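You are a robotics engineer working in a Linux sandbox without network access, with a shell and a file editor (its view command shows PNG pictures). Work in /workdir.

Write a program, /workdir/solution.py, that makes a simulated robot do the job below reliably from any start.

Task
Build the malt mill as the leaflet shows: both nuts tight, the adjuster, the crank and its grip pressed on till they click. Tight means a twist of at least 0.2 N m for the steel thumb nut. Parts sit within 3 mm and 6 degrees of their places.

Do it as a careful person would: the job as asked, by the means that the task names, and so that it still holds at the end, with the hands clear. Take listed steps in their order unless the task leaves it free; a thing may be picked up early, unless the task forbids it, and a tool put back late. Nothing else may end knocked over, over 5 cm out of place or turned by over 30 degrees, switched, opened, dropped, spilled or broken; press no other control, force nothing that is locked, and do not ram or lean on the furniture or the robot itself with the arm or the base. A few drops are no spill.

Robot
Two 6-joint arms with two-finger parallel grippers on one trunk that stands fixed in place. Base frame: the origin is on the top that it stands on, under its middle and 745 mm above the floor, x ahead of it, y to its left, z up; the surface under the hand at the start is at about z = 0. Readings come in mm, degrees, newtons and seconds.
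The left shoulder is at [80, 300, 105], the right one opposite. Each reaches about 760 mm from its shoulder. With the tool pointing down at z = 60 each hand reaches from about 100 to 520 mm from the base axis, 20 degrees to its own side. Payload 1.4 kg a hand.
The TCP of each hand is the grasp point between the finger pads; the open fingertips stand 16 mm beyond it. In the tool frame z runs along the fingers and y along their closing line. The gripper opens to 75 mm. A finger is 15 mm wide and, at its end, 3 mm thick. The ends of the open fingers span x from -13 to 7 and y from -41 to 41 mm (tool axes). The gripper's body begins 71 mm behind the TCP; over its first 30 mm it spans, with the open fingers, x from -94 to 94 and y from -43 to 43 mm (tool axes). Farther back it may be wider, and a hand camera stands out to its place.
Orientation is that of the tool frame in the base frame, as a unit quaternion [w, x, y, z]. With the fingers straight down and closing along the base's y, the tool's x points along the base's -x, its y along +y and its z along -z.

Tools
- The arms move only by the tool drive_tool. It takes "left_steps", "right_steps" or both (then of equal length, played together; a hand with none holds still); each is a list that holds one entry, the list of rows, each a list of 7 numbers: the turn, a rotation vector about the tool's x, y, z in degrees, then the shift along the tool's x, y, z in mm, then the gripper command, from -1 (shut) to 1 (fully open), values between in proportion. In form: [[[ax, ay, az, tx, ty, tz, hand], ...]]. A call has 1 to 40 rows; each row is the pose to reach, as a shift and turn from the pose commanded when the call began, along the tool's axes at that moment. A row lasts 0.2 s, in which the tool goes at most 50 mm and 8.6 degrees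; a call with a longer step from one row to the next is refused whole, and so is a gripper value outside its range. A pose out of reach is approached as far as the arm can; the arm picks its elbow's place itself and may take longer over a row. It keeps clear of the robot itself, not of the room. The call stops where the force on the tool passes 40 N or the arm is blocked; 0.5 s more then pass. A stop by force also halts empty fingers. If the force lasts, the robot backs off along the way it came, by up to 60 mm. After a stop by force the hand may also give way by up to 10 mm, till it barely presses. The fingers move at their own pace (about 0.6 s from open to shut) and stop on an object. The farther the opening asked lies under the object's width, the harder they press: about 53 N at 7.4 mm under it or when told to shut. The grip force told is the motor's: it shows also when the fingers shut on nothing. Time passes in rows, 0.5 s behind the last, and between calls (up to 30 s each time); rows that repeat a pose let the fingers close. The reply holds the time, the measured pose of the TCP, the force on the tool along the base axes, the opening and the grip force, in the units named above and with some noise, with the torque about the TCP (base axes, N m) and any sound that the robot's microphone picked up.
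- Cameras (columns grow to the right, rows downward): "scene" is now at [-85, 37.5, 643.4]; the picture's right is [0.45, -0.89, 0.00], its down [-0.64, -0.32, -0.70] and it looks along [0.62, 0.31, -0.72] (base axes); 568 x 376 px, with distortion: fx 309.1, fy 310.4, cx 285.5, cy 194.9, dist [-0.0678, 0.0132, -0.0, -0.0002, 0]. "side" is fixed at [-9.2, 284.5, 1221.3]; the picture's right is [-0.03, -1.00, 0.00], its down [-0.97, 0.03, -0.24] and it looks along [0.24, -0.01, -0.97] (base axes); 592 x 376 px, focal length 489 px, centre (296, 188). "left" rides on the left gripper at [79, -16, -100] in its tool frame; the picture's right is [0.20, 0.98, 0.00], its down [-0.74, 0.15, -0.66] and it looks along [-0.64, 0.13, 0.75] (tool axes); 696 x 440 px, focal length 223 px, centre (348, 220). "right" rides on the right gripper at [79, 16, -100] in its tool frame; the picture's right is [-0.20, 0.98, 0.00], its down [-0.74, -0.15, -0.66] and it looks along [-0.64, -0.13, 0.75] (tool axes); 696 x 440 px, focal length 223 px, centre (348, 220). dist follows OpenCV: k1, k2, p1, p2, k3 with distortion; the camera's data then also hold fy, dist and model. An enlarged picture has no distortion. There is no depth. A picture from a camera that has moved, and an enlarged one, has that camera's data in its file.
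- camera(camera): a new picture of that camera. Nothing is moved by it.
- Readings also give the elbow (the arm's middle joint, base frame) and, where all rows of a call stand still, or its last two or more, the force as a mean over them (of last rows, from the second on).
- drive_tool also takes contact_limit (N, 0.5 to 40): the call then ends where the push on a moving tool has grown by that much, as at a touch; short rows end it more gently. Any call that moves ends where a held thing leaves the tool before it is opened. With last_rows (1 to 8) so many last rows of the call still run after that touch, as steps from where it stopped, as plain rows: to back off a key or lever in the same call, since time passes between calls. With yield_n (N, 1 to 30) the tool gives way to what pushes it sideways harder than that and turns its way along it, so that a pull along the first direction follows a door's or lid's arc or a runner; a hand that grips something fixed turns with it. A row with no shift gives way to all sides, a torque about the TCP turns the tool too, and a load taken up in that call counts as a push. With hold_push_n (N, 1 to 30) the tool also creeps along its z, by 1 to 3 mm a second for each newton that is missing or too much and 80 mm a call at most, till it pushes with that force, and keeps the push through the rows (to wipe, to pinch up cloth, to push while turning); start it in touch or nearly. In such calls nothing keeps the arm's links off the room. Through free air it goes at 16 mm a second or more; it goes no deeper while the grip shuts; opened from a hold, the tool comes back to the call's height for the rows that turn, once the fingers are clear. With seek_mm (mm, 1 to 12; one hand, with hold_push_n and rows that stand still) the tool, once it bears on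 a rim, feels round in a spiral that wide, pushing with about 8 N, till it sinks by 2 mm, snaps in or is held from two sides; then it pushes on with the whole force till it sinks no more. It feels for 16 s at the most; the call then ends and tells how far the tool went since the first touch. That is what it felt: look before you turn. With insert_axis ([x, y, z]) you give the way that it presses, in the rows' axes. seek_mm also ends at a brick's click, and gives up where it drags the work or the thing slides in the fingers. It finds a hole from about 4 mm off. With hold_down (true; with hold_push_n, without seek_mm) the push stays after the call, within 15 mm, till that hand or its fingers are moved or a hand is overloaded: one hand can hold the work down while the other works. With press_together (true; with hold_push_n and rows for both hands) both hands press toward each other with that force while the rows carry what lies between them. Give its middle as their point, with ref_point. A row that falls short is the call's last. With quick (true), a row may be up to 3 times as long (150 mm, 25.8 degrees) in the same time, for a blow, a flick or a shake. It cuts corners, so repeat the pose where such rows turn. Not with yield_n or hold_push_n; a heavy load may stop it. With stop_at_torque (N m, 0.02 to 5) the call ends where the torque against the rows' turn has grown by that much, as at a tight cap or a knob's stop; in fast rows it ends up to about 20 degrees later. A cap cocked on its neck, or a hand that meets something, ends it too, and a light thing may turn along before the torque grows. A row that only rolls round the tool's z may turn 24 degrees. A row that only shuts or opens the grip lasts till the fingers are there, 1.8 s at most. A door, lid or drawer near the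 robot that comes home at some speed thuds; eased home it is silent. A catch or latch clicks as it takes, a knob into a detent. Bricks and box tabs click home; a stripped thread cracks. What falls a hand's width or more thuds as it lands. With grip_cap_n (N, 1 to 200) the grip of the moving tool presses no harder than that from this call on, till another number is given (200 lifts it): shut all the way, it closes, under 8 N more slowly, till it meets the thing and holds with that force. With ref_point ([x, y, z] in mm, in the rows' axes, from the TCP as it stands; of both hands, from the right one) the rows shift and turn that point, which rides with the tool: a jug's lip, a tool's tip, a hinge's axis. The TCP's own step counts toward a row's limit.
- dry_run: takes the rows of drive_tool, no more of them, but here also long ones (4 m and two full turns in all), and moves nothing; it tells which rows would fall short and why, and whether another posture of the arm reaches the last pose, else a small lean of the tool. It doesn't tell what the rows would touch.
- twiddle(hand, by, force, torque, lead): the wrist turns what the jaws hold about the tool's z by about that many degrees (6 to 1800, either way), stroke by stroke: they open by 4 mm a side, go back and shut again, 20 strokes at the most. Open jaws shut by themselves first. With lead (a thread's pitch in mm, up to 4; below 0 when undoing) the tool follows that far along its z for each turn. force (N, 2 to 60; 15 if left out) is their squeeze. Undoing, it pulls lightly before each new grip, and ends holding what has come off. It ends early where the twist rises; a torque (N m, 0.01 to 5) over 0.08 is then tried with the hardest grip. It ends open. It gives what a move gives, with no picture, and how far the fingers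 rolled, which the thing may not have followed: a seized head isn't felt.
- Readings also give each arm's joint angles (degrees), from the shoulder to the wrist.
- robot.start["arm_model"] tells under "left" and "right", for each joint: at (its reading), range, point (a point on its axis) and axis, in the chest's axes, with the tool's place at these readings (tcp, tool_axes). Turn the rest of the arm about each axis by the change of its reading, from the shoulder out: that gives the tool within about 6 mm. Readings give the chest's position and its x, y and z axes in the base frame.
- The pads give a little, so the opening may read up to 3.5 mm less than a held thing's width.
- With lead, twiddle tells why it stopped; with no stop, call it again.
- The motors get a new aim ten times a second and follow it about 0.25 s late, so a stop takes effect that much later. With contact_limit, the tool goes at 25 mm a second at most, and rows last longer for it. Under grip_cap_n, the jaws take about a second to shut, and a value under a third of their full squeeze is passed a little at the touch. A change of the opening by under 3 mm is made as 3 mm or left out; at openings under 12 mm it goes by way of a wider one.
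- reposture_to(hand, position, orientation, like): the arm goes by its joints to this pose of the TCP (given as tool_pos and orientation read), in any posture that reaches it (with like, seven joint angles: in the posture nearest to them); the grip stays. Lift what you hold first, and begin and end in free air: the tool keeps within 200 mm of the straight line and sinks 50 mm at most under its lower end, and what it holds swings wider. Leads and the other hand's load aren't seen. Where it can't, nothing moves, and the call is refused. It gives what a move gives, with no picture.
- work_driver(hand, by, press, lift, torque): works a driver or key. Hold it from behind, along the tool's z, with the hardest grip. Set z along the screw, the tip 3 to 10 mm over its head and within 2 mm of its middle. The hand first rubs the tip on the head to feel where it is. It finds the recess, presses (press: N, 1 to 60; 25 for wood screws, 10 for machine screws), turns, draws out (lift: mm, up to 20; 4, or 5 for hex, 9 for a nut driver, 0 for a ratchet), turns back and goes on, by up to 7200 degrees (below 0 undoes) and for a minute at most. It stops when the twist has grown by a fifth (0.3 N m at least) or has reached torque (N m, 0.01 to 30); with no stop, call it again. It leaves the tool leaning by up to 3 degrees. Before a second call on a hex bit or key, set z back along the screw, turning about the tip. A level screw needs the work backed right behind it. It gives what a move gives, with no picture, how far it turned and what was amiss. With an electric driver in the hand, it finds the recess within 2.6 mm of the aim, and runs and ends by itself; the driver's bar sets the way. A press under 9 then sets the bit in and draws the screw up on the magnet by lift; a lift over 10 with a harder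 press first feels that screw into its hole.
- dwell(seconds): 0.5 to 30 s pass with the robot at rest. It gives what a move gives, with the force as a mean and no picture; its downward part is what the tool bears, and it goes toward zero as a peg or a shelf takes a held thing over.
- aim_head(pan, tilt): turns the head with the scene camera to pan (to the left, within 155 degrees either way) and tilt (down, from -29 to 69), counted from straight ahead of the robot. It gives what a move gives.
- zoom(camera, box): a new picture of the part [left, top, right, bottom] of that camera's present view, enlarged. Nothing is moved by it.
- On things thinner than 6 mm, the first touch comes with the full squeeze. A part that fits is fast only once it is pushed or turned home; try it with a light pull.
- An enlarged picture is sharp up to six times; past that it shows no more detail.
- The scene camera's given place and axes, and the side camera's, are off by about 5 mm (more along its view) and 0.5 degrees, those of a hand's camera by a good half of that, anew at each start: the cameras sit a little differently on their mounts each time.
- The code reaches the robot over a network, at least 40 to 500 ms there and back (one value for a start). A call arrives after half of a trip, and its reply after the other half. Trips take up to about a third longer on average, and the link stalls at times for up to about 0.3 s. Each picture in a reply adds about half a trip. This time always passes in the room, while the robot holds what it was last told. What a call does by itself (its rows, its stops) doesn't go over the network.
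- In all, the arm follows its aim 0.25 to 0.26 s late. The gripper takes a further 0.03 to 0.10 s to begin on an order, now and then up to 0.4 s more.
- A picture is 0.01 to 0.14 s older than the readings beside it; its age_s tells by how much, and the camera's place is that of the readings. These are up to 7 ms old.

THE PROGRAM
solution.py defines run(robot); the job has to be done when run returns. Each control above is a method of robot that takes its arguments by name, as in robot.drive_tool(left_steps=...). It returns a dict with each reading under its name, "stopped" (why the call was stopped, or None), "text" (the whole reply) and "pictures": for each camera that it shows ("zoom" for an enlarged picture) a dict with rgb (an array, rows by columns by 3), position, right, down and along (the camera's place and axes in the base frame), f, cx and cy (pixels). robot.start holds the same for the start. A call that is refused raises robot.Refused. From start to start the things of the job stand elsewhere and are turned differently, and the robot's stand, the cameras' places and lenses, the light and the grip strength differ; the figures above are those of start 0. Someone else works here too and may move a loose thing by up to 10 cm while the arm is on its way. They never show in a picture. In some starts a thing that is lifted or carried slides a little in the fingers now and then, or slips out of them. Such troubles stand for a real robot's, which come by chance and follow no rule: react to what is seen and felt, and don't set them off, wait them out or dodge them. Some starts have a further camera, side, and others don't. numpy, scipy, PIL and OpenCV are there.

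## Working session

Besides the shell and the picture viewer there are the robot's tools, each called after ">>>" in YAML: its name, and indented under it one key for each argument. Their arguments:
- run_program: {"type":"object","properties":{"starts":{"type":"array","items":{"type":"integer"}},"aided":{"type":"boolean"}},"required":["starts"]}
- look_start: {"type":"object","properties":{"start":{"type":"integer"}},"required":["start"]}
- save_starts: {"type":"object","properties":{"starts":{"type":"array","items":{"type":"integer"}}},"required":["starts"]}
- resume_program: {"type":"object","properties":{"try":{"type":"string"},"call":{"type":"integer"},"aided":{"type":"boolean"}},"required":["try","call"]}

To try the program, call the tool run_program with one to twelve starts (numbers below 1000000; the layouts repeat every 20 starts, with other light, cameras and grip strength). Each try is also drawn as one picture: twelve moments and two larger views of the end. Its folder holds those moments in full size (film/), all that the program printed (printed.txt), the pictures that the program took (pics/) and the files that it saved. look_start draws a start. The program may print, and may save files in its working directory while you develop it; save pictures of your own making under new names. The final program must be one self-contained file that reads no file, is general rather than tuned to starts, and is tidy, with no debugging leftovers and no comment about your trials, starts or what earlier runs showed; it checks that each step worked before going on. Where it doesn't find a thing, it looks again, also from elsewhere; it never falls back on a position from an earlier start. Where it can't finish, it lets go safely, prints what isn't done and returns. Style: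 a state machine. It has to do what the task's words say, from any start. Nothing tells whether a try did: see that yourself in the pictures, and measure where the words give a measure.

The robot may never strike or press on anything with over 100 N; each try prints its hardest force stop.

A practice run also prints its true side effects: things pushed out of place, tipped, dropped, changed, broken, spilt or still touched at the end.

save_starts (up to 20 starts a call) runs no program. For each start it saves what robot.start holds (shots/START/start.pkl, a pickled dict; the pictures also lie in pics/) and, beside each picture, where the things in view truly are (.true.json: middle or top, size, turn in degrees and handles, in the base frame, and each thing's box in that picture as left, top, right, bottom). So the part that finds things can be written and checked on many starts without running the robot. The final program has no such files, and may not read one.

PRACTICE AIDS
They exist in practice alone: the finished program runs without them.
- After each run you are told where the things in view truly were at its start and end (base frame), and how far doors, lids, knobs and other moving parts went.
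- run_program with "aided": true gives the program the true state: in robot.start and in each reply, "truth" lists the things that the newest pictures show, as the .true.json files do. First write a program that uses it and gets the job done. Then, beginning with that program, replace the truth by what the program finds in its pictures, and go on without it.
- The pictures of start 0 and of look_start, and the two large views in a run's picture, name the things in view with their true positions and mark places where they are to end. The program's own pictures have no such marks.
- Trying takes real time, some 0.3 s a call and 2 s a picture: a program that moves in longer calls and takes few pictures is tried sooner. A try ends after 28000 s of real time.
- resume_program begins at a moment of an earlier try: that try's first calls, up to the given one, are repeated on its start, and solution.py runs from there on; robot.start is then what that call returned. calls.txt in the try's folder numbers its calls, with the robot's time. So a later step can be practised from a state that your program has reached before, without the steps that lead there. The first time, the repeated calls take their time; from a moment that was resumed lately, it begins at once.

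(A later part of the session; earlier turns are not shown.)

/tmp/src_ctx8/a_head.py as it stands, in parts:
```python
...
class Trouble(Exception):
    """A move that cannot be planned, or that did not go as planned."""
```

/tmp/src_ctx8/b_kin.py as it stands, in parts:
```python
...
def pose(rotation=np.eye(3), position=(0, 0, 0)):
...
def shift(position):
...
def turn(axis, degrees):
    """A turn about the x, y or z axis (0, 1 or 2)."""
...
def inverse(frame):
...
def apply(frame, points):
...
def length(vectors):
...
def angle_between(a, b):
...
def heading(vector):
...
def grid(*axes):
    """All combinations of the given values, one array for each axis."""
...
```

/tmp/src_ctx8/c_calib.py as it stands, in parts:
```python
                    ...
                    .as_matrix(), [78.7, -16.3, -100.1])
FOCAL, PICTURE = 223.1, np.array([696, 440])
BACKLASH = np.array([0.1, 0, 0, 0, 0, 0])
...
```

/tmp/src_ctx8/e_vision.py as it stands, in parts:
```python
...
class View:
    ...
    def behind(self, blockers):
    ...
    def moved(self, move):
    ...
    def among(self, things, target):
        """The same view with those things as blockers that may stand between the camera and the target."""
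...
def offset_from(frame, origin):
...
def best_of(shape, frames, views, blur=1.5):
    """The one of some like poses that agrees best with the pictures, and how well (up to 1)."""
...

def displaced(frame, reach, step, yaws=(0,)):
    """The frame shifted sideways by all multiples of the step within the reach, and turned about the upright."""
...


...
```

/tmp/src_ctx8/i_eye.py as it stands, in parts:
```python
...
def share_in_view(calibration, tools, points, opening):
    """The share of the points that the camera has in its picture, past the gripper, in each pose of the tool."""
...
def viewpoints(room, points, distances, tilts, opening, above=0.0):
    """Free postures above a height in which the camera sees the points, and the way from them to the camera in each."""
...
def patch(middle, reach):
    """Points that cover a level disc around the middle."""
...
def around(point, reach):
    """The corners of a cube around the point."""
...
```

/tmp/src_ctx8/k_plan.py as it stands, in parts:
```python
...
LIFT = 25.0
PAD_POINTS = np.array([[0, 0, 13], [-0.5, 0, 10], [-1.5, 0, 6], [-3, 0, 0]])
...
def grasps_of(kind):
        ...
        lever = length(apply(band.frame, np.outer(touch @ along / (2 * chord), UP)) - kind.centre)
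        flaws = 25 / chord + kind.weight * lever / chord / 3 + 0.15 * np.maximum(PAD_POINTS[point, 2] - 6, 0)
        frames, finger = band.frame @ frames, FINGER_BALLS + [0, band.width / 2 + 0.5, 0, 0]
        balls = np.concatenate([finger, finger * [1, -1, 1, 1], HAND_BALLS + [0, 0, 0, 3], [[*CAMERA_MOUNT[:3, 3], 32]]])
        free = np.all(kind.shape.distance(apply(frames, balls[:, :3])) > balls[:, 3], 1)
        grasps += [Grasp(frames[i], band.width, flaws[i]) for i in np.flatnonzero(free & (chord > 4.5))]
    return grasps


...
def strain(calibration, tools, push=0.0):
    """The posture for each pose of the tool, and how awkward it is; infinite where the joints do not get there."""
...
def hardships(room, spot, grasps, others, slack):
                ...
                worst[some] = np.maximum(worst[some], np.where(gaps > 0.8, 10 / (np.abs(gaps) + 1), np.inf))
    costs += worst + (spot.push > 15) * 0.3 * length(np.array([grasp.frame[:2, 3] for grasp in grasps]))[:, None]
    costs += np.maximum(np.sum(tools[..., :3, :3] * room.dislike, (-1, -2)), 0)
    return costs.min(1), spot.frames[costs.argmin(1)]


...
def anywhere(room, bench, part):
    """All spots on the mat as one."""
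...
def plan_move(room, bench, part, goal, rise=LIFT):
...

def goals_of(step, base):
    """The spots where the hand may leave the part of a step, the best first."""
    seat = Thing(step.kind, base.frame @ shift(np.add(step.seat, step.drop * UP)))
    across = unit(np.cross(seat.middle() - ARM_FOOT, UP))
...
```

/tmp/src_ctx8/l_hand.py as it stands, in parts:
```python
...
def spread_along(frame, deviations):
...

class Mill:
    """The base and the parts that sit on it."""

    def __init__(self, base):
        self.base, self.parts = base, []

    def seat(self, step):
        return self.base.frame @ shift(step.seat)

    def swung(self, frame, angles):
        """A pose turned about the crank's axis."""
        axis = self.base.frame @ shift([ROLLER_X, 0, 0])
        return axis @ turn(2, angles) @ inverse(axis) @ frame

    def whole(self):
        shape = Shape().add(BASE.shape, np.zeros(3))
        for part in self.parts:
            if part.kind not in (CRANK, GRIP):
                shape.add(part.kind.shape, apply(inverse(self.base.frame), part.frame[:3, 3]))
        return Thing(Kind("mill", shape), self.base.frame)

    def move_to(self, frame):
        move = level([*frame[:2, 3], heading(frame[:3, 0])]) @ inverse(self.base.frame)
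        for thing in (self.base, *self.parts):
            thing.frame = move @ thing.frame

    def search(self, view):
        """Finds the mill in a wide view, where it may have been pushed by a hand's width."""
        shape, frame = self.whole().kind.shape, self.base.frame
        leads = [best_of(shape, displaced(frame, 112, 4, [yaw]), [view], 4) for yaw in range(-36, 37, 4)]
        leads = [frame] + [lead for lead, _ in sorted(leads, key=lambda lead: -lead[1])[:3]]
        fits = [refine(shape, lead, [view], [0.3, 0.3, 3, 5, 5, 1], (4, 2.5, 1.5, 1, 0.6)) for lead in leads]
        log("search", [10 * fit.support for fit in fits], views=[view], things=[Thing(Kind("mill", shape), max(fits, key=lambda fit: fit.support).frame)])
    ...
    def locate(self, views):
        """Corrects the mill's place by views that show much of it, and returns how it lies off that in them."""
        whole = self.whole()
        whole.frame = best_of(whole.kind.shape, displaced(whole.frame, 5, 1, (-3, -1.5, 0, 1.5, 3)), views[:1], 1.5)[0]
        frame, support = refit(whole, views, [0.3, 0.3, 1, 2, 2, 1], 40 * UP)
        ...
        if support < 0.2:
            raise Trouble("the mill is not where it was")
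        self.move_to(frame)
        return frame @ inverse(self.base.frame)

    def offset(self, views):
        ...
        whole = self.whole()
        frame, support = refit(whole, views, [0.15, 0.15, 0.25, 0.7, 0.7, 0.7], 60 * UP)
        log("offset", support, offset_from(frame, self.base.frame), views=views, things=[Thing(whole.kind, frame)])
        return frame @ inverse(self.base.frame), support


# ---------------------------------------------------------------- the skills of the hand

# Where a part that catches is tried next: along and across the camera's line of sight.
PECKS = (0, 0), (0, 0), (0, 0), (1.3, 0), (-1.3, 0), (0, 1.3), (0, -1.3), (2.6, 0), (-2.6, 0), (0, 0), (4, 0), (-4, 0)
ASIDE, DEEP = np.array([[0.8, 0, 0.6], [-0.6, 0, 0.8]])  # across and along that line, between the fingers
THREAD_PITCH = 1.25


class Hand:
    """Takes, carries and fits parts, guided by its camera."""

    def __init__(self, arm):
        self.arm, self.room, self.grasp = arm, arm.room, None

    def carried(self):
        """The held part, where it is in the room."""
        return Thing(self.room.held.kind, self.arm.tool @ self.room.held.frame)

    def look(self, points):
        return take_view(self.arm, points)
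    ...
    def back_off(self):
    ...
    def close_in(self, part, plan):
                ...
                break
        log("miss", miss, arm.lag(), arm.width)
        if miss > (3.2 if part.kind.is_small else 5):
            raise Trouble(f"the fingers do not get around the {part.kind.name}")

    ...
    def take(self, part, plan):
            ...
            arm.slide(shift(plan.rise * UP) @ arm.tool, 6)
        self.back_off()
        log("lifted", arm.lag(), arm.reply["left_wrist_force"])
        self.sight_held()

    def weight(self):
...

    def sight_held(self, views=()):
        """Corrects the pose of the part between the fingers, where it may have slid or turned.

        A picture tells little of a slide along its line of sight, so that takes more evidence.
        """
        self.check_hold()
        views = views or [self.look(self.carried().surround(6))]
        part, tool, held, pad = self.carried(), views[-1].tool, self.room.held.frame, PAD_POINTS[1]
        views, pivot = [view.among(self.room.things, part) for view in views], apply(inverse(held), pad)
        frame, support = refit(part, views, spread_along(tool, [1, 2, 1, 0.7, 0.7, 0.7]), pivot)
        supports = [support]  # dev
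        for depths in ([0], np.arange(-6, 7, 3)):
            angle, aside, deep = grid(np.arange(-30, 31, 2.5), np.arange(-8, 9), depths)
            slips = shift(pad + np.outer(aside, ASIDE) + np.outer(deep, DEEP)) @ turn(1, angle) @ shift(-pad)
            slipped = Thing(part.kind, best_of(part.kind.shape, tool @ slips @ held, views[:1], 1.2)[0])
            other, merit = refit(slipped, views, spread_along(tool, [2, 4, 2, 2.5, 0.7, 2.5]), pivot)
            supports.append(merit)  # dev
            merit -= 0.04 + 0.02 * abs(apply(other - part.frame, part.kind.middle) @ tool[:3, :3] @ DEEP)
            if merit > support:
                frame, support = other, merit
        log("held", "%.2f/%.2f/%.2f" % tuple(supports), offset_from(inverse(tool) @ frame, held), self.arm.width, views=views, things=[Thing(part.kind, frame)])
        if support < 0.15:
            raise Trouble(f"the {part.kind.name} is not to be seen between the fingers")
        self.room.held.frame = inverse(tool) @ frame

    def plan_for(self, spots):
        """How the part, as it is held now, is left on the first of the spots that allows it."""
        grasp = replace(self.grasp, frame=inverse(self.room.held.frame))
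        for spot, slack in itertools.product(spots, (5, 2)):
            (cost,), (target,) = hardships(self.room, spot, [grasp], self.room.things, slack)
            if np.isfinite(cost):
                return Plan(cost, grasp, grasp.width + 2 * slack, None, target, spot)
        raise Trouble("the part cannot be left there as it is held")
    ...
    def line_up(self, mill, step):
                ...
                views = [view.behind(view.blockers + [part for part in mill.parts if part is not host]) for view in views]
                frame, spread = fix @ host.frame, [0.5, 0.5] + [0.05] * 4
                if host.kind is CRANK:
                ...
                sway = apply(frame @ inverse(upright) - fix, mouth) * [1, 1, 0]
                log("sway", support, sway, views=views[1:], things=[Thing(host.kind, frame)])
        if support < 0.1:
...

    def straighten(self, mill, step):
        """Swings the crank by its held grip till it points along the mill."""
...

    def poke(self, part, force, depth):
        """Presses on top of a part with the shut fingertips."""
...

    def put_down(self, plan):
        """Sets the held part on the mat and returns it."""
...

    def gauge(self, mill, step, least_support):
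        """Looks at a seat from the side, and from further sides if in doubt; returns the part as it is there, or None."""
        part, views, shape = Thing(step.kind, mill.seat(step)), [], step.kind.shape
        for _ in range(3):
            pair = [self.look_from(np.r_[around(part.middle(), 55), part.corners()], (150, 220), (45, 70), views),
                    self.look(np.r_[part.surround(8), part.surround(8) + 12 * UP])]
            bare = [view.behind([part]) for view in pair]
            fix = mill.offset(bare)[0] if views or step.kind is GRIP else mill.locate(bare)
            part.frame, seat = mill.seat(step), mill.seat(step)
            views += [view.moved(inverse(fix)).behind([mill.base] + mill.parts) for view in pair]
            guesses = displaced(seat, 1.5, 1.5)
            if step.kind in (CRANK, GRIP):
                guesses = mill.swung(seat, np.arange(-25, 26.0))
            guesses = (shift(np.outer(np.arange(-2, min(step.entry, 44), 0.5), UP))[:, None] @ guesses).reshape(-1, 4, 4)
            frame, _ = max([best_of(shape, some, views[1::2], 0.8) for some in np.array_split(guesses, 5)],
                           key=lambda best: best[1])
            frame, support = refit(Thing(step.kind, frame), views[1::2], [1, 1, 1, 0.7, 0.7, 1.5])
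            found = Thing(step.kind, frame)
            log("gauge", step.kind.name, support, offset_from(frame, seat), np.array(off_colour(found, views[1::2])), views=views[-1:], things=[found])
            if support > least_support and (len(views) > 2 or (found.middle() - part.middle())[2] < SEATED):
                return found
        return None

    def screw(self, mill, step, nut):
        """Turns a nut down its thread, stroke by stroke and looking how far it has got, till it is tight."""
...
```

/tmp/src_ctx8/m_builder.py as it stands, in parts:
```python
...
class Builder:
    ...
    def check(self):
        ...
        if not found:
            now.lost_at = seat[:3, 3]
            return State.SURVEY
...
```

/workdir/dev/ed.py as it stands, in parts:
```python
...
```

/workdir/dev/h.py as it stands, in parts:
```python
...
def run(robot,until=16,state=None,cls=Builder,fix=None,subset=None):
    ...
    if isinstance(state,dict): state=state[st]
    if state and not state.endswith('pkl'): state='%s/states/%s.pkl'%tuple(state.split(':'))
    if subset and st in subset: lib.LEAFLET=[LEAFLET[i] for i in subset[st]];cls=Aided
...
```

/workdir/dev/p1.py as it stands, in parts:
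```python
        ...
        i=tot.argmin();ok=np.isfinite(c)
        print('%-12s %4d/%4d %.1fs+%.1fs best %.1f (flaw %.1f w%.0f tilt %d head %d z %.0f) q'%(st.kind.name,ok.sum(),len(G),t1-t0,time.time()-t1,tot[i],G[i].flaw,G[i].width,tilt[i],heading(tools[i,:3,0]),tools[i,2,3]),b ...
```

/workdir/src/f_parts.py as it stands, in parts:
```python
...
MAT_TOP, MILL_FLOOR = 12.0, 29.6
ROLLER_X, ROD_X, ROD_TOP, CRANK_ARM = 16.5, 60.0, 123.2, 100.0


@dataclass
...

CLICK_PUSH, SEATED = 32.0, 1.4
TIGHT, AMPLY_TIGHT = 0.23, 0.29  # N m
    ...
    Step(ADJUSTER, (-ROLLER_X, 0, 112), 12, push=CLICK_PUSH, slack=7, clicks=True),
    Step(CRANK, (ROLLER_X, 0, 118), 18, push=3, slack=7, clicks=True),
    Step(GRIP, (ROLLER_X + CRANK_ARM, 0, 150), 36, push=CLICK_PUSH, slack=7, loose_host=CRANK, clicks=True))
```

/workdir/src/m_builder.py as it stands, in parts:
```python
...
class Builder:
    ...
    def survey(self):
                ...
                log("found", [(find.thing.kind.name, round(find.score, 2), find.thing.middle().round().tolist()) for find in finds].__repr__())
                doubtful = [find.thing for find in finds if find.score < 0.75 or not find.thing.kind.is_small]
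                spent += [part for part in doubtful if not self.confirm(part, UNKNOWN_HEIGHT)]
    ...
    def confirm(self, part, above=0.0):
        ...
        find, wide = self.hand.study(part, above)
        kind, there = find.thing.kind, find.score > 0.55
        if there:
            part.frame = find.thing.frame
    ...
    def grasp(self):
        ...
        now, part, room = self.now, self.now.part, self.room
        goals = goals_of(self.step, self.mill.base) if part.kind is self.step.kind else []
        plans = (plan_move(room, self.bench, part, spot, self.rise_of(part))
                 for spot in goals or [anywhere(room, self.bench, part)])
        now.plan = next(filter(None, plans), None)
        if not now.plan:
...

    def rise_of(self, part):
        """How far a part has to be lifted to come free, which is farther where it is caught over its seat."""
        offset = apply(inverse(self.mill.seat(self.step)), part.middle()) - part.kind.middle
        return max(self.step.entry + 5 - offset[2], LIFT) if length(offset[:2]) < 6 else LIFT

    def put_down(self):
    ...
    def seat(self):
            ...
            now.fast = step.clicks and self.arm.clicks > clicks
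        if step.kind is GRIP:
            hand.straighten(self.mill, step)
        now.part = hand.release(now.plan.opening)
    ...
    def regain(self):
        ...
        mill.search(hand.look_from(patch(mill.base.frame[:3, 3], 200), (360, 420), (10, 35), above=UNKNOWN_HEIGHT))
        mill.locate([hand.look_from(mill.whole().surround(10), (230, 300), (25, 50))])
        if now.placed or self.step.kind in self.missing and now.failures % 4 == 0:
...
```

```bash
cd /workdir/dev; python - <<'E'
from lib import *
for s in range(20):
    T=true_parts(s,np.eye(4));yaws={tuple(np.round(t['centre'])):t['yaw'] for t in truth(s)}
    print(s,[(k.name[:5],c.round().astype(int).tolist(),int(t)) for k,c,t in T if (k in ROLLERS and t>10) or c[0]>150 or c[0]<-190])
E
grep -h 'PLAN [23] ' ../runs/030_*/log.txt ../runs/026_*/log.txt | cut -c1-90 | awk '$6==10'
```

```text
0 [('bush', [-203, -63, 8], 0), ('long ', [150, 362, 28], 90)]
1 [('long ', [107, 332, 28], 90), ('short', [113, 141, 28], 90)]
2 [('long ', [107, 320, 28], 90), ('grip', [-206, -309, 11], 90)]
3 [('long ', [33, 105, 32], 85), ('short', [118, 353, 28], 90)]
4 [('long ', [117, 325, 28], 90)]
5 [('long ', [109, 148, 28], 90), ('short', [179, 316, 16], 90)]
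6 [('long ', [180, 105, 16], 90), ('ring', [-209, -13, 5], 0)]
7 [('long ', [161, 164, 28], 90), ('short', [70, 415, 16], 89), ('grip', [-210, -199, 12], 90)]
8 [('long ', [95, 292, 46], 90), ('short', [185, 357, 16], 90), ('grip', [152, -261, 23], 90)]
9 [('long ', [149, 161, 28], 90), ('short', [121, 319, 28], 90)]
10 [('long ', [122, 114, 28], 90), ('short', [3, 198, 28], 90), ('grip', [-209, -282, 11], 90)]
11 [('short', [109, 135, 28], 90)]
12 [('long ', [148, 314, 28], 90), ('short', [149, 259, 28], 90), ('grip', [-224, -254, 11], 90)]
13 [('long ', [86, 321, 30], 99), ('short', [142, 338, 28], 90)]
14 [('long ', [116, 124, 28], 90), ('short', [95, 333, 28], 90), ('ring', [-249, 405, 5], 0)]
15 [('long ', [84, 348, 28], 90), ('short', [180, 194, 16], 90), ('grip', [151, -145, 23], 90)]
16 [('long ', [180, 216, 16], 90), ('short', [108, 341, 28], 90)]
17 [('long ', [103, 91, 34], 83), ('short', [111, 356, 28], 90)]
18 [('long ', [115, 121, 28], 90), ('short', [141, 307, 28], 90), ('ring', [-202, 418, 5], 0)]
19 [('long ', [100, 123, 28], 90), ('short', [128, 321, 28], 90)]
PLAN 2 long roller 49.46 10 20 tilt-40/-178 z36 tilt-40/149 z36 False (0, 0) @177
PLAN 3 short roller 40.06 10 20 tilt66/-98 z20 tilt-80/-149 z163 True (0, 0) @251
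PLAN 3 short roller 64.89 10 20 tilt-36/-77 z23 tilt-30/-29 z37 False (0, 0) @299
PLAN 3 short roller 29.92 10 20 tilt13/-155 z36 tilt-79/150 z138 True (0, 0) @358
PLAN 2 long roller 26.79 10 20 tilt35/105 z26 tilt-70/-137 z137 True (0, 0) @188
PLAN 2 long roller 26.03 10 20 tilt43/-118 z32 tilt-80/-137 z138 True (0, 0) @201
PLAN 2 long roller 24.43 10 20 tilt54/-105 z49 tilt-70/-137 z139 True (0, 0) @198
PLAN 3 short roller 51.78 10 20 tilt-48/-82 z24 tilt-10/120 z41 False (0, 0) @251
PLAN 3 short roller 25.97 10 20 tilt32/-65 z36 tilt-60/-149 z141 True @618
PLAN 3 short roller 25.79 10 20 tilt31/155 z34 tilt-60/-150 z143 True @240
PLAN 3 short roller 36.37 10 20 tilt-44/-22 z34 tilt80/42 z144 True @211
PLAN 2 long roller 24.74 10 20 tilt41/-7 z34 tilt-49/-138 z150 True @312
```

```bash
cd /workdir/dev; cat > q9.py <<'E'
from lib import *
for f in sorted(glob.glob('/workdir/runs/030_*/log.txt')):
    L=open(f).read().split('\n')
    for i,l in enumerate(L):
        if re.match(r'PLAN [23] \w+ roller [\d.]+ 10 ',l):
            H=[x for x in L[i:i+14] if x.startswith('held')][:2];n=H[0].split('@')[1]
            try:
                b=load_state(f.replace('log.txt','states/%s.pkl'%n),None);g=b.now.plan.grasp;k=b.step.kind
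                along=np.arange(92.25,k.bands[1].high,.5);t=np.all(apply(inverse(g.frame),np.outer(along,UP))[:,::2]@FINGER_FACE[:,:2].T<FINGER_FACE[:,2],-1)
                P=apply(inverse(g.frame),np.outer(along[t][[0,-1]],UP))[:,::2].round().tolist()
                print(f[23:26],k.name[:5],'flaw %.1f'%g.flaw,'contact',along[t][[0,-1]],P,'F',[x for x in L[i:i+14] if x.startswith('shut')][0][5:16],[re.search(r'\[.*?\]',h)[0] for h in H])
            except Exception as e: print(e)
E
python q9.py
```

```text
304 long  flaw 7.3 contact [103.25 119.75] [[6.0, 4.0], [-6.0, 15.0]] F 9.20 57.80  ['[-0.1 -0.1 -0.1 0.4 -0.9 -0.7]', '[-0. -0. -0.1 0.1 -0.1 0.1]']
305 short flaw 16.0 contact [123.25 131.75] [[6.0, 11.0], [-2.0, 10.0]] F 9.20 57.00  ['[-0.1 -1.3 0.4 0.5 0.9 3.2]']
305 short flaw 7.5 contact [101.75 117.25] [[6.0, 6.0], [-7.0, 14.0]] F 9.20 56.80  ['[ 0.6 -4.5 1.3 11.1 1.4 8.5]', '[ -1. -31.7 -1.5  5.2 -1.8 62.3]']
305 short flaw 6.3 contact [ 97.25 115.25] [[6.0, 11.0], [-11.0, 8.0]] F 9.40 56.80  ['[-0. -4.1 0.1 -1.9 0.  8.5]', '[ 0. -0.1 -0.2 -0.2 -0. -0.2]']
306 long  flaw 6.4 contact [ 93.25 111.25] [[6.0, 15.0], [-11.0, 9.0]] F 9.60 54.60  ['[ 0. -0.7 -0.1 -0.2 -0.1 0.3]', '[-0.  0.5 0.1 0.2 0.2 -0.7]']
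307 long  flaw 5.3 contact [ 98.25 118.25] [[6.0, 7.0], [-14.0, 4.0]] F 9.40 58.10  ['[-0.  1.  0.2 0.5 0.3 -1.6]', '[ 0.1 -1.1 -0.2 -0.4 -0.4 2.1]']
308 long  flaw 4.6 contact [ 97.75 121.25] [[6.0, 9.0], [-16.0, 1.0]] F 9.30 56.40  ['[-0.1 0.5 0.2 0.7 0.6 -1.6]', '[-0. -0.1 0.  0.  0.  0.1]']
308 short flaw 8.1 contact [ 97.75 111.75] [[6.0, 12.0], [-7.0, 14.0]] F 9.30 56.20  ['[ 0.1 0.3 0.5 0.5 1. -0.8]', '[ 0.  0.7 0.1 0.2 -0.1 -1.7]']
```

```bash
cd /workdir/dev; python - <<'E'
from ed import *
# vision helper
sub('e_vision.py','''def displaced(frame, reach''','''def leads_among(shape, groups, views, blur):
    """The best pose out of each group of like poses, the likeliest first."""
    bests = [best_of(shape, frames, views, blur) for frames in groups]
    return [frame for frame, _ in sorted(bests, key=lambda best: -best[1])]


def raised(frames, heights):
    """Each of the frames at each of the heights above its own."""
    return (shift(np.outer(heights, UP))[:, None] @ frames).reshape(-1, 4, 4)


def displaced(frame, reach''')
sub('c_calib.py','''FOCAL, PICTURE =''','''ASIDE, DEEP = np.array([[0.8, 0, 0.6], [-0.6, 0, 0.8]])  # across and along the camera's sight between the fingers
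FOCAL, PICTURE =''')
sub('l_hand.py','''ASIDE, DEEP = np.array([[0.8, 0, 0.6], [-0.6, 0, 0.8]])  # across and along that line, between the fingers
''','')
sub('f_parts.py','''ROLLER_X, ROD_X, ROD_TOP, CRANK_ARM = 16.5, 60.0, 123.2, 100.0
''','''ROLLER_X, ROD_X, ROD_TOP, CRANK_ARM = 16.5, 60.0, 123.2, 100.0
CRANK_SEAT, CRANK_PIN = np.array([ROLLER_X, 0, 118]), np.array([CRANK_ARM, 0, 32])
''')
sub('f_parts.py','Step(CRANK, (ROLLER_X, 0, 118), 18','Step(CRANK, CRANK_SEAT, 18')
sub('f_parts.py','Step(GRIP, (ROLLER_X + CRANK_ARM, 0, 150), 36','Step(GRIP, CRANK_SEAT + CRANK_PIN, 36')
sub('f_parts.py','CLICK_PUSH, SEATED = 32.0, 1.4','CLICK_PUSH, SEATED, STRAIGHT = 32.0, 1.4, 0.9')
# planner
sub('k_plan.py','''        flaws = 25 / chord + kind.weight * lever / chord / 3 + 0.15 * np.maximum(PAD_POINTS[point, 2] - 6, 0)
''','''        wrench = kind.weight * lever / chord / 3
        flaws = 25 / chord + wrench + 0.15 * np.maximum(PAD_POINTS[point, 2] - 6, 0)
''')
sub('k_plan.py','np.flatnonzero(free & (chord > 4.5))','np.flatnonzero(free & (chord > 4.5) & (wrench < 7))')
sub('k_plan.py','''    costs += worst + (spot.push > 15) * 0.3 * length(np.array([grasp.frame[:2, 3] for grasp in grasps]))[:, None]
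    costs += np.maximum(''','''    if spot.push > 15:  # a hard push wants the fingers on the part's axis, and the camera looking down at its seat
        costs += 0.3 * length(np.array([grasp.frame[:2, 3] for grasp in grasps]))[:, None]
        costs += 20 * np.maximum(tools[..., 2, :3] @ DEEP + 0.1, 0)
    costs += worst + np.maximum(''')
sub('k_plan.py','''def goals_of(step, base):
    """The spots where the hand may leave the part of a step, the best first."""
    seat = Thing(step.kind, base.frame @ shift(np.add(step.seat, step.drop * UP)))''','''def goals_of(step, frame):
    """The spots where the hand may leave the part of a step, whose seat is at the frame; the best first."""
    seat = Thing(step.kind, frame @ shift(step.drop * UP))''')
# mill
between('l_hand.py','class Mill:','    def whole(self):','''class Mill:
    """The base, the parts that sit on it, and how far the crank is swung off the line of the rollers."""

    def __init__(self, base):
        self.base, self.parts, self.swing = base, [], 0.0

    def seat(self, step):
        return self.swung(self.base.frame @ shift(step.seat), self.swing * (step.kind in (CRANK, GRIP)))

    def swung(self, frame, angles):
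        """A pose turned about the crank's axis."""
        axis = self.base.frame @ shift(CRANK_SEAT)
        return axis @ turn(2, angles) @ inverse(axis) @ frame

    def swing_of(self, pin):
        """How far the crank is swung if its pin stands at a point."""
        return heading(apply(inverse(self.base.frame), pin) - CRANK_SEAT)

    def set_swing(self, swing):
        for part in self.parts:
            if part.kind is CRANK:
                part.frame = self.swung(part.frame, swing - self.swing)
        self.swing = swing

    def bared(self, views):
        """The views without what the crank hides in them."""
        return [view.behind(view.blockers + [part for part in self.parts if part.kind is CRANK]) for view in views]

''')
sub('l_hand.py','''        leads = [best_of(shape, displaced(frame, 112, 4, [yaw]), [view], 4) for yaw in range(-36, 37, 4)]
        leads = [frame] + [lead for lead, _ in sorted(leads, key=lambda lead: -lead[1])[:3]]
''','''        leads = [frame] + leads_among(shape, [displaced(frame, 112, 4, [yaw]) for yaw in range(-36, 37, 4)], [view], 4)[:3]
''')
sub('l_hand.py','''        whole = self.whole()
        whole.frame = best_of(''','''        whole, views = self.whole(), self.bared(views)
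        whole.frame = best_of(''')
sub('l_hand.py','''        frame, support = refit(whole, views, [0.15, 0.15, 0.25, 0.7, 0.7, 0.7], 60 * UP)
''','''        frame, support = refit(whole, self.bared(views), [0.15, 0.15, 0.25, 0.7, 0.7, 0.7], 60 * UP)
''')
sub('l_hand.py','''        return frame @ inverse(self.base.frame), support

''','''        return frame @ inverse(self.base.frame), support

    def find_crank(self, view):
        """Finds in a view from above which way the crank points; says if it is on its shaft at all."""
        def fitted(frame, spread):
            views = [view.behind([Thing(GRIP, frame @ shift(CRANK_PIN))])]
            return refit(Thing(CRANK, frame), views, spread, 28 * UP)

        seat = self.base.frame @ shift(CRANK_SEAT)
        groups = [raised(seat @ turn(2, yaw + np.arange(-7, 8)), (0, 5, 14)) for yaw in range(0, 360, 15)]
        fits = [fitted(lead, [1, 2, 1, 2, 2, 2]) for lead in leads_among(CRANK.shape, groups, [view], 2)[:4]]
        frame, support = max(fits, key=lambda fit: fit[1])
        log("top", [10 * fit[1] for fit in fits], offset_from(frame, seat), views=[view], things=[Thing(CRANK, frame)])
        if support < 0.25:
            return False
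        self.set_swing(heading((inverse(seat) @ frame)[:3, 0]))
        fix = self.locate([view.behind([Thing(CRANK, frame), Thing(GRIP, frame @ shift(CRANK_PIN))])])
        self.set_swing(self.swing_of(apply(inverse(fix) @ frame, CRANK_PIN)))
        log("swing", self.swing, heading((inverse(fix @ self.base.frame) @ frame)[:3, 0]), apply(inverse(fix @ self.base.frame), frame[:3, 3]) - CRANK_SEAT)
        return True

''')
sub('l_hand.py','''        self.arm, self.room, self.grasp = arm, arm.room, None
''','''        self.arm, self.room, self.grasp = arm, arm.room, None
        self.drift = np.zeros(3)  # how far off its known place the thing at the fingers is seen in this posture
''')
sub('l_hand.py','''        log("miss", miss, arm.lag(), arm.width)
''','''        log("miss", miss, arm.lag(), arm.width)
        self.drift = apply(part.frame - plan.source, part.kind.middle)
''')
sub('l_hand.py','''        self.back_off()
        log("lifted", arm.lag(), arm.reply["left_wrist_force"])
        self.sight_held()
''','''        for _ in range(5):  # a heavy part may turn in the fingers for as long as its far end stays down
            self.back_off()
            log("lifted", arm.lag(), arm.reply["left_wrist_force"])
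            if self.sight_held() < 7:
                break
''')
between('l_hand.py','    def sight_held(','    def plan_for(','''    def sight_held(self, views=()):
        """Corrects the pose of the part between the fingers, and returns how far it has slid or turned there, in mm.

        A picture tells little of a slide along its line of sight, so that takes more evidence.
        """
        self.check_hold()
        views = views or [self.look(self.carried().surround(6))]
        part, tool, held, pad = self.carried(), views[-1].tool, self.room.held.frame, PAD_POINTS[1]
        views, pivot = [view.among(self.room.things, part) for view in views], apply(inverse(held), pad)
        shape = part.kind.shape

        def slipped(angles, depths):
            angle, aside, deep = grid(angles, np.arange(-8, 9), depths)
            return tool @ shift(pad + np.outer(aside, ASIDE) + np.outer(deep, DEEP)) @ turn(1, angle) @ shift(-pad) @ held

        def merit(fit):
            slide = abs(apply(fit[0] - part.frame, pivot) @ tool[:3, :3] @ DEEP)
            return fit[1] - (fit is not fits[0]) * (0.04 + 0.02 * slide + 0.003 * length(offset_from(fit[0], part.frame)[:3]))

        fits, angles = [refit(part, views, spread_along(tool, [1, 2, 1, 0.7, 0.7, 0.7]), pivot)], np.arange(-8, 8, 90 / shape.size)
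        searches = [([0], [-16, 0, 16]), (np.arange(-6, 7, 3), [-16, 0, 16])] + [([0], np.arange(-80, 81, 16))] * (fits[0][1] < 0.25)
        for depths, middles in searches:
            lead = leads_among(shape, [slipped(middle + angles, depths) for middle in middles], views[:1], 1.2)[0]
            fits.append(refit(Thing(part.kind, lead), views, spread_along(tool, [2, 4, 2, 2.5, 0.7, 2.5]), pivot))
        frame, support = max(fits, key=merit)
        log("held", "/".join("%.2f" % fit[1] for fit in fits), offset_from(inverse(tool) @ frame, held), self.arm.width, views=views, things=[Thing(part.kind, frame)])
        if support < 0.15:
            raise Trouble(f"the {part.kind.name} is not to be seen between the fingers")
        self.room.held.frame = inverse(tool) @ frame
        return length(apply(frame - part.frame, shape.corners)).max()

''')
between('l_hand.py','''                frame, spread = fix @ host.frame, [0.5, 0.5] + [0.05] * 4''','''                log("sway"''','''                spread = [0.5] * 6 if host.kind is CRANK else [0.5, 0.5] + [0.05] * 4
                frame, support = refit(Thing(host.kind, fix @ host.frame), views, spread, 8 * UP)
                sway = apply(frame @ inverse(host.frame) - fix, mouth) * [1, 1, 0]
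''')
sub('l_hand.py','''is not where it was")
        return fix, sway
''','''is not where it was")
        self.drift = apply(fix, mouth) - mouth + sway
        return fix, sway
''')
between('l_hand.py','    def straighten(','    def poke(','''    def straighten(self, mill):
        """Swings the crank by its held grip onto the line of the rollers, or as far as the arm can follow."""
        arm, room = self.arm, self.room
        others = [thing for thing in room.things if thing.kind is not CRANK]
        self.sight_held()
        for _ in range(7):
            mill.set_swing(mill.swing_of(self.carried().middle() - self.drift))
            angles = np.linspace(0, -0.8 * mill.swing, 20)
            joints, costs = strain(room.calibration, mill.swung(room.calibration.tool(arm.target), angles))
            free = np.argmin(np.r_[np.isfinite(costs) & (room.gaps(joints, arm.width + 10, things=others).min(1) > 2), False])
            log("straighten", mill.swing, free, self.drift, arm.lag(), arm.reply["left_wrist_force"])
            if abs(mill.swing) < 0.3 or free < 2:
                break
            self.follow(joints[:free], 4)

    def sight_crank(self, mill):
        """Looks from above which way the crank points; says if it is on its shaft at all."""
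        points, views = patch(apply(mill.base.frame, CRANK_SEAT), 125), []
        for _ in range(2):
            views.append(self.look_from(points, (210, 270), (0, 15), views, MILL_HEIGHT))
            if mill.find_crank(views[-1]):
                return True
        return False

''')
sub('l_hand.py','THREAD_PITCH = 1.25\n','THREAD_PITCH, MILL_HEIGHT = 1.25, 265.0\n')
between('l_hand.py','    def gauge(','    def screw(','''    def gauge(self, mill, step, least_support):
        """Looks at a seat from the side, and from further sides if in doubt; returns the part as it is there, or None."""
        part, views, swings = Thing(step.kind, mill.seat(step)), [], step.kind in (CRANK, GRIP)
        found = None
        for _ in range(3):
            pair = [self.look_from(np.r_[around(part.middle(), 55), part.corners()], (150, 220), (45, 70), views),
                    self.look(np.r_[part.surround(8), part.surround(8) + 12 * UP])]
            bare = [view.behind([part]) for view in pair]
            fix = mill.offset(bare)[0] if views or swings else mill.locate(bare)
            part.frame = seat = mill.seat(step)
            views += [view.moved(inverse(fix)).behind([mill.base] + mill.parts) for view in pair]
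            guesses = seat @ turn(1, np.arange(-1, 7.0)) if step.kind is CRANK else displaced(seat, 1.5, 1.5)
            groups = np.array_split(raised(guesses, np.arange(-2, min(step.entry, 44), 0.5)), 5)
            lead = Thing(step.kind, leads_among(step.kind.shape, groups, views[1::2], 0.8)[0])
            frame, support = refit(lead, views[1::2], [1, 1, 1, 0.7, 0.7, 1.5])
            log("gauge", step.kind.name, support, offset_from(frame, seat), views=views[-1:], things=[Thing(step.kind, frame)])
            if support > least_support:
                found = Thing(step.kind, frame)
                if len(views) > 2 or (frame - seat)[2, 3] < SEATED:
                    break
        return found

''')
# builder
sub('m_builder.py','if find.score < 0.75 or not','if find.score < 0.95 or not')
sub('m_builder.py','''        kind, there = find.thing.kind, find.score > 0.55
''','''        kind = find.thing.kind
        there = find.score > (0.6 if kind.is_small else 0.55)
''')
sub('m_builder.py','''        goals = goals_of(self.step, self.mill.base) if part.kind is self.step.kind else []
        plans = (plan_move(room, self.bench, part, spot, self.rise_of(part))
                 for spot in goals or [anywhere(room, self.bench, part)])
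''','''        rise = self.rise_of(part)
        if self.step.kind is CRANK:
            self.mill.set_swing(0.0)
        goals = goals_of(self.step, self.mill.seat(self.step)) if part.kind is self.step.kind else []
        plans = (plan_move(room, self.bench, part, spot, rise) for spot in goals or [anywhere(room, self.bench, part)])
''')
between('m_builder.py','    def rise_of(','    def put_down(','''    def height_on_seat(self, part):
        """How far a part lies above the seat of the present step; None if it is not on its way onto that."""
        offset = apply(inverse(self.mill.seat(self.step)), part.middle()) - part.kind.middle
        engaged = part.kind is self.step.kind and length(offset[:2]) < 6 and -7 < offset[2] < self.step.entry + 1
        return offset[2] if engaged else None

    def rise_of(self, part):
        """How far a part has to be lifted to come free, which is farther where it is caught over its seat."""
        height = self.height_on_seat(part)
        return LIFT if height is None else max(self.step.entry + 5 - height, LIFT)

''')
between('m_builder.py','''        if step.kind is GRIP:
            hand.straighten''','    def screw(','''        if not now.fast and (hand.carried().frame - self.mill.seat(step))[2, 3] < -9:
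            now.placed = False
            raise Trouble(f"the {step.kind.name} meets no seat")
        if step.kind is GRIP:
            hand.straighten(self.mill)
        now.part = hand.release(now.plan.opening)
        hand.back_off()
        return State.CHECK

    def check(self):
        """Looks whether the part sits in its place, and goes on to the next step only if it does."""
        now, step, mill, found = self.now, self.step, self.mill, None
        if step.kind not in (CRANK, GRIP) or self.hand.sight_crank(mill):
            if step.kind in (CRANK, GRIP) and now.part and now.placed:
                now.part.frame = mill.seat(step)
            found = self.hand.gauge(mill, step, 0.15 if step.kind is CRANK else 0.22 if now.fast else 0.3)
        seat = mill.seat(step)
        self.arrange([part for part in self.loose if part is not now.part] + [found] * bool(found))
        now.part, now.placed = found, bool(found)
        if not found:
            now.lost_at, now.fast = seat[:3, 3], False
            return State.SURVEY
        height, askew = (found.frame - seat)[2, 3], abs(mill.swing) * (step.kind is GRIP)
        if step.kind is GRIP and height < step.slack:
            found.frame = seat @ shift(height * UP)
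        unfastened = (step.clicks or step.kind is NUT) and not now.fast
        amiss = height > (2 if now.fast else 1) * SEATED
        if unfastened and step.kind is NUT or now.efforts < 2 and (unfastened or amiss) or now.efforts < 4 and askew > STRAIGHT:
            now.efforts += 1
            return State.SCREW if step.kind is NUT else State.PRESS
        if height > (1 if unfastened else 2) * SEATED:
            now.placed, now.efforts = now.fast, 0
            raise Trouble(f"the {step.kind.name} does not go down")
        if askew > 1.5 * STRAIGHT:
            now.efforts = 0
            raise Trouble("the crank does not stay in line")
        found.frame = seat
        mill.parts.append(found)
        log("DONE", self.done, step.kind.name, height, self.arm.reply["time_s"])
        self.done, self.now, self.room.dislike = self.done + 1, Progress(), np.zeros((3, 3))
        return State.INSPECT if self.done < len(LEAFLET) else State.PARK

''')
sub('m_builder.py','''            offset = apply(inverse(self.mill.seat(self.step)), part.middle()) - part.kind.middle
            on_seat = now.placed or part.kind is self.step.kind and length(offset[:2]) < 6 and offset[2] < self.step.entry
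''','''            height = self.height_on_seat(part)
            on_seat = now.placed or height is not None and height < self.step.entry
''')
sub('m_builder.py','''        mill.locate([hand.look_from(mill.whole()''','''        if self.step.kind is GRIP and not now.placed and not hand.sight_crank(mill):
            raise Trouble("the crank is not to be seen on its shaft")
        mill.locate([hand.look_from(mill.whole()''')
E
grep -n 'goals_of' *.py | cut -c1-80; grep -n '^search\|^gauge crank\|^gauge grip' ../runs/030_start30[478]/log.txt | cut -c9-130 | tail -42
```

```text
q2.py:7:    for g in goals_of(LEAFLET[8],b.mill.base):
q4.py:8:            g=goals_of(st,b.mill.base)[0];G=grasps_of(st.kind);c,_=hards
q5.py:18:p=plan_move(room,b.bench,part,goals_of(step,b.mill.base)[0]);print(p an
q8.py:12:        p=plan_move(room,b.bench,part,goals_of(b.step,b.mill.base)[0])
030_start304/log.txt:706:search [4.1 4.1 4. 4. ] #372 @1184
030_start304/log.txt:749:gauge grip 0.22 [ 1.3  0.2 -10.  17.3 -0.6 22.4] [3.2 0. ] #403 @1234
030_start304/log.txt:751:gauge grip 0.18 [-2.8 1.8 3. -4.8 -1.7 4.2] [1.3 0. ] #406 @1237
030_start304/log.txt:753:gauge grip 0.11 [-1.5 1.1 3. -4.9 -0.5 4.3] [1.2 0. ] #409 @1240
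030_start304/log.txt:784:search [4.1 4.1 4.1 4.1] #424 @1404
030_start304/log.txt:814:search [4.6 4.6 4.6 4.6] #444 @1566
030_start304/log.txt:843:search [4.6 4.6 4.6 4.6] #464 @1728
030_start304/log.txt:847:gauge grip 0.37 [ 1. -2.1 0.  2.3 1.6 1.5] [1.1 0. ] #468 @1733
030_start304/log.txt:849:gauge grip 0.43 [-0.5 -0.3 -0.  3.6 2.3 -0.2] [1.1 0. ] #471 @1736
030_start304/log.txt:868:gauge grip 0.24 [-0.5 -1.1 -3.  6.3 0.2 4.5] [2.2 0. ] #492 @1758
030_start304/log.txt:870:gauge grip 0.36 [-0.4 -0.1 -5. 12.1 1.7 0.6] [1.4 0. ] #495 @1761
030_start304/log.txt:892:gauge grip 0.25 [ 1.6 -0.5 19. -32.7 -4.5 18.4] [3.6 0. ] #521 @1787
030_start304/log.txt:894:gauge grip 0.34 [-0.6 -1.  4. -4.1 2.7 0.2] [1.3 0. ] #524 @1790
030_start307/log.txt:322:search [5.1 5.1 5.1 5.1] #155 @528
030_start307/log.txt:329:search [5.7 5.7 5.7 5.7] #159 @539
030_start307/log.txt:640:gauge crank 0.24 [-0.5 -0.2 4.  0.1 1.1 2.9] [0.9 0.6] #311 @1140
030_start307/log.txt:642:gauge crank 0.38 [-3. -0.3 1.4 0.6 0.1 2.7] [0.5 0.5] #314 @1143
030_start307/log.txt:650:gauge crank 0.46 [ 0.  0.1 0.2 -0.3 0.2 2.3] [0.9 0.8] #317 @1154
030_start307/log.txt:652:gauge crank 0.35 [0.3 0.2 0.5 0.6 0.4 1.4] [0.6 0.7] #320 @1157
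030_start307/log.txt:695:gauge grip 0.24 [ 0.7 0.7 -5.  7.7 -0.2 24.8] [2. 0.] #340 @1208
030_start307/log.txt:697:gauge grip 0.36 [-1.4 -0.2 1. -2.6 2.6 -1.1] [1. 0.] #343 @1211
030_start307/log.txt:719:gauge grip 0.38 [ 0.8 -2.4 13. -18.8 -0.  0.7] [1.3 0. ] #369 @1239
030_start307/log.txt:726:search [4.1 4.1 4.1 4.1] #372 @1248
030_start307/log.txt:730:gauge grip 0.21 [ 0.6 -1.6 14. -22.1 -2.2  3.2] [0.6 0. ] #376 @1253
030_start307/log.txt:732:gauge grip 0.44 [ -0.8 -0.3 10. -17.2  1.6 -0.9] [0.6 0. ] #379 @1256
030_start308/log.txt:659:gauge crank 0.31 [-0.  1.6 7.2 -0.6 0.8 3.7] [1.3 0.9] #332 @1151
030_start308/log.txt:661:gauge crank 0.28 [-1.5 0.7 2.8 1.8 -0.5 2.1] [1.3 1. ] #335 @1154
030_start308/log.txt:663:gauge crank 0.19 [0.2 1.4 5.1 0.9 0.3 2.8] [1.6 1.2] #338 @1157
030_start308/log.txt:687:search [4.9 4.9 4.9 4.9] #339 @1283
030_start308/log.txt:710:search [4.9 4.9 4.9 4.9] #345 @1410
030_start308/log.txt:733:search [4.3 4.3 4.3 4.3] #351 @1538
030_start308/log.txt:754:search [4.1 4.1 4.1 4.1] #355 @1660
030_start308/log.txt:758:gauge crank 0.14 [ 1.2 0.1 -3.8 -0.1 0.6 -2.1] [3.6 1.2] #359 @1665
030_start308/log.txt:760:gauge crank 0.18 [ 0.  0.3 12.7 -0.  0.2 2.9] [2.1 1.7] #362 @1668
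030_start308/log.txt:762:gauge crank 0.15 [ 0.3 1. 11.3 -0.4 0.4 3.2] [1.8 1.6] #365 @1671
030_start308/log.txt:772:search [4. 4. 4. 4.] #370 @1696
030_start308/log.txt:797:search [4.2 4.2 4.2 4.2] #372 @1824
030_start308/log.txt:818:search [4.5 4.5 4.4 4.5] #376 @1946
030_start308/log.txt:840:search [5.5 5.5 5.5 5.5] #380 @2070
030_start308/log.txt:844:gauge crank 0.19 [ 0.2 -0.8 -11.8  0.6  0.2  2.6] [3.7 1.6] #384 @2075
030_start308/log.txt:846:gauge crank 0.13 [ 0.  -0.8 -18.9 -0.4  0.7 12.6] [7.2 1.5] #387 @2078
030_start308/log.txt:848:gauge crank 0.16 [ -0.4 -0. -12.9 -1.  1.  3.6] [4.4 1.6] #390 @2081
```

```bash
cd /workdir/dev; python - <<'E'
from ed import *
sub('m_builder.py','''        now, step, mill, found = self.now, self.step, self.mill, None
        if step.kind not in (CRANK, GRIP) or self.hand.sight_crank(mill):
            if step.kind in (CRANK, GRIP) and now.part and now.placed:
                now.part.frame = mill.seat(step)
''','''        now, step, mill, found, swing = self.now, self.step, self.mill, None, self.mill.swing
        if step.kind not in (CRANK, GRIP) or self.hand.sight_crank(mill):
            if now.placed:
                now.part.frame = mill.swung(now.part.frame, mill.swing - swing)
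''')
sub('m_builder.py','now.lost_at, now.fast = seat[:3, 3], False','now.lost_at = seat[:3, 3]')
E
sed -i 's/goals_of(step,b.mill.base)/goals_of(step,b.mill.seat(step))/; s/goals_of(b.step,b.mill.base)/goals_of(b.step,b.mill.seat(b.step))/' q5.py q8.py
cat > t26.py <<'E'
from lib import *
import lib
def state_at(run,call):
    n=max(int(f[:-4]) for f in os.listdir('/workdir/runs/%s/states'%run) if int(f[:-4])<=call)
    b=load_state('/workdir/runs/%s/states/%d.pkl'%(run,n),None);b.mill.swing=0.
    for p in b.mill.parts:
        if p.kind is CRANK: p.frame=b.mill.base.frame@shift(CRANK_SEAT)
    return b
ims=[]
def lg(*a,views=(),things=()):
    print('   ',*[np.round(x,2) if not isinstance(x,str) else x for x in a])
    if a[0]=='top': ims.append(overlay(views[0],things,2,1.6))
lib.log=lg
for run,n,call in [('304',372,1184),('304',424,1404),('307',372,1248),('308',339,1283),('308',355,1660),('308',380,2070),('307',155,528)]:
    b=state_at('030_start'+run,call);v,_=load_ov('030_start'+run,n);print(run,n,angle_between(v.camera[:3,3]-b.mill.base.frame[:3,3]-150*UP,UP));t=time.time()
    b.mill.find_crank(v);print(time.time()-t)
sheet(ims,cols=4,W=1600)
E
python t26.py
```

```text
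304 372 49.2733347865128
    top [6.62 6.72 5.03 5.18] [ 0.44  2.51 -2.91 -1.66  1.08  2.24]
    mill 0.44 [ 0.23  0.12 -0.77 -1.68  1.23  0.36]
    swing -2.64 -2.15 [0.33 0.45 1.81]
0.34152960777282715
304 424 53.66258019464302
    top [6.92 4.21 3.65 3.22] [-0.34 -0.12  4.97 -1.71  3.33  2.45]
    mill 0.44 [-0.1   0.03  0.07 -0.36  0.54 -0.29]
    swing 5.6 4.9 [2.56 1.39 2.78]
0.31220579147338867
307 372 50.92521036678157
    top [6.43 4.95 4.66 3.86] [-0.14  0.19 11.06 -1.43  1.43 -1.02]
    mill 0.43 [-0.31  0.48  0.25 -2.92 -0.78 -1.58]
    swing 10.42 10.82 [ 1.56 -0.6   0.66]
0.32831716537475586
308 339 47.493569721583576
    top [7.67 2.59 1.57 2.08] [-3.2   0.18  1.29  0.57  1.03  3.17]
    mill 0.49 [-0.01  0.04  0.16 -0.24  0.42 -0.1 ]
    swing 0.65 1.13 [ 0.58 -0.76  3.27]
0.3113529682159424
308 355 47.66691542504445
    top [6.45 6.99 3.73 3.73] [-2.27  0.32 35.6   0.63  0.21  2.68]
    mill 0.5 [-0.02  0.21  0.05 -0.24 -0.15  0.33]
    swing 35.01 35.57 [ 0.31 -0.45  2.36]
0.31073427200317383
308 380 51.65576155844724
    top [7.32 3.21 5.57 7.62] [-3.6  -2.16 35.47  1.3  -0.88  5.09]
    mill 0.56 [ 0.03  0.03 -0.28 -0.86 -1.51  0.16]
    swing 34.88 35.74 [ 0.7  -2.01  4.92]
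0.30892348289489746
307 155 52.35782343703413
    top [1.69 3.54 2.27 1.19] [  -2.94   -1.56 -162.13   -0.52   -3.03    3.65]
    mill 0.51 [ 0.05 -0.02  0.   -1.25 -0.04  0.76]
    swing -161.56 -162.15 [-2.91 -0.73  2.88]
0.22209715843200684
```

View /tmp/a.png

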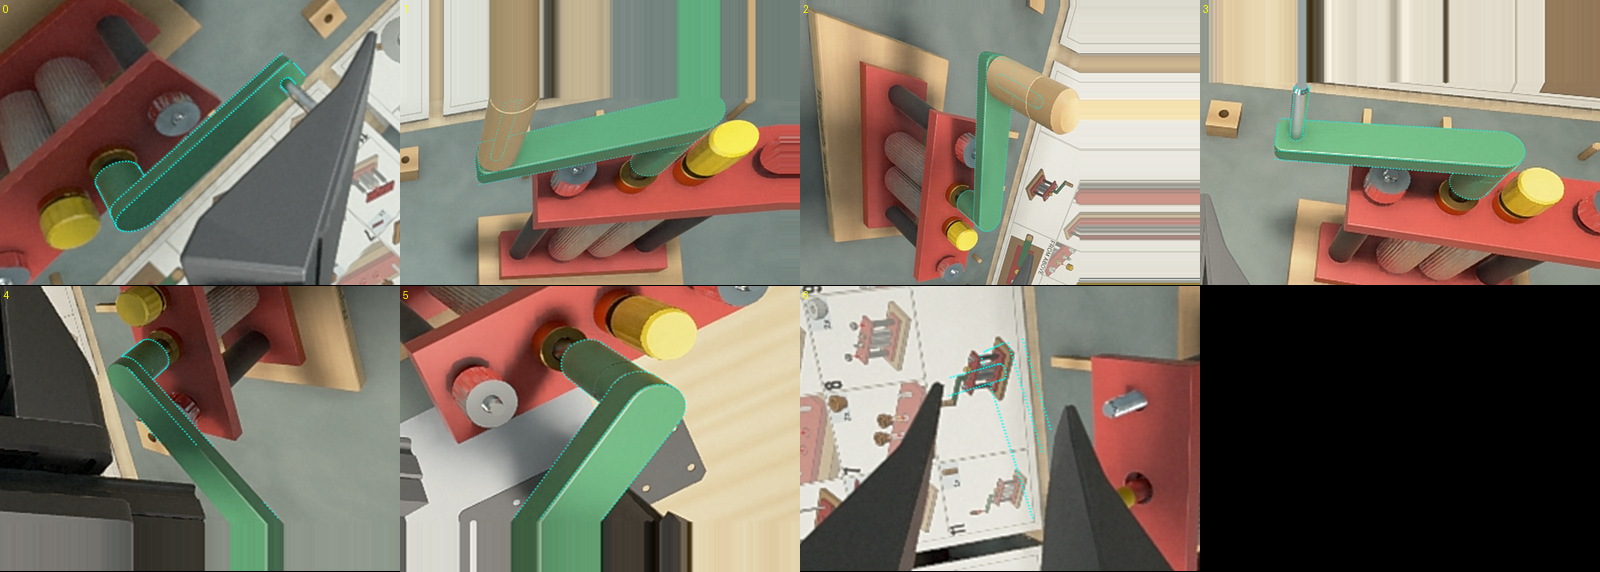

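```bash
cd /workdir/dev; python - <<'E'
from ed import *
between('l_hand.py','''        if support < 0.25:
            return False''','''        return True

''','''        if support < 0.45:
            return False
        found = inverse(seat) @ frame
        self.set_swing(heading(found[:3, 0]))
        fix = self.locate([view.behind([Thing(CRANK, frame), Thing(GRIP, frame @ shift(CRANK_PIN))])])
        centred = fix @ self.base.frame @ shift(CRANK_SEAT + found[2, 3] * UP) @ pose(found[:3, :3])
        frame = inverse(fix) @ fitted(centred, [0.5, 0.5, 1, 0.5, 0.5, 1.5])[0]
        self.set_swing(self.swing_of(apply(frame, CRANK_PIN)))
        log("swing", self.swing, offset_from(frame, self.base.frame @ shift(CRANK_SEAT)))
''')
E
cat >> t26.py <<'E'
for run in ('304','312','305'):
  b=state_at('030_start'+run,2000)
  for d,t in (((210,270),(0,15)),((170,230),(0,15)),((210,270),(0,30))):
    P,W=viewpoints(b.room,patch(apply(b.mill.base.frame,CRANK_SEAT),125),d,t,33,MILL_HEIGHT)
    print(run,d,t,len(P),len(P) and (angle_between(W,UP).min().round(),share_in_view(b.room.calibration,b.room.calibration.tool(P),patch(apply(b.mill.base.frame,CRANK_SEAT),125),33).mean()))
E
python t26.py | grep -v 'top\|mill\|^0\.'
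```

```text
304 372 49.2733347865128
    swing -2.65 [ 0.38  2.53 -2.01 -0.32  0.25  1.59]
304 424 53.66258019464302
    swing 5.61 [ 0.72 -0.16  5.63  0.03  1.35  1.15]
307 372 50.92521036678157
    swing 10.33 [ 0.09 -0.23 10.81  0.71  1.41  0.46]
308 339 47.493569721583576
    swing 0.49 [-3.46  0.09  0.91  0.68  0.54  3.4 ]
308 355 47.66691542504445
    swing 34.89 [-2.62  0.3  35.32  0.18  0.1   2.56]
308 380 51.65576155844724
    swing 35.2 [-3.45 -2.   35.4   0.9   0.1   3.96]
307 155 52.35782343703413
304 (210, 270) (0, 15) 68 (np.float64(0.0), np.float64(0.7745098039215685))
304 (170, 230) (0, 15) 2 (np.float64(5.0), np.float64(0.6666666666666666))
304 (210, 270) (0, 30) 60 (np.float64(1.0), np.float64(0.7592592592592593))
312 (210, 270) (0, 15) 35 (np.float64(0.0), np.float64(0.7047619047619048))
312 (170, 230) (0, 15) 1 (np.float64(14.0), np.float64(0.6111111111111112))
312 (210, 270) (0, 30) 26 (np.float64(0.0), np.float64(0.7008547008547008))
305 (210, 270) (0, 15) 50 (np.float64(0.0), np.float64(0.7488888888888888))
305 (170, 230) (0, 15) 3 (np.float64(9.0), np.float64(0.6111111111111112))
305 (210, 270) (0, 30) 75 (np.float64(0.0), np.float64(0.72))
```

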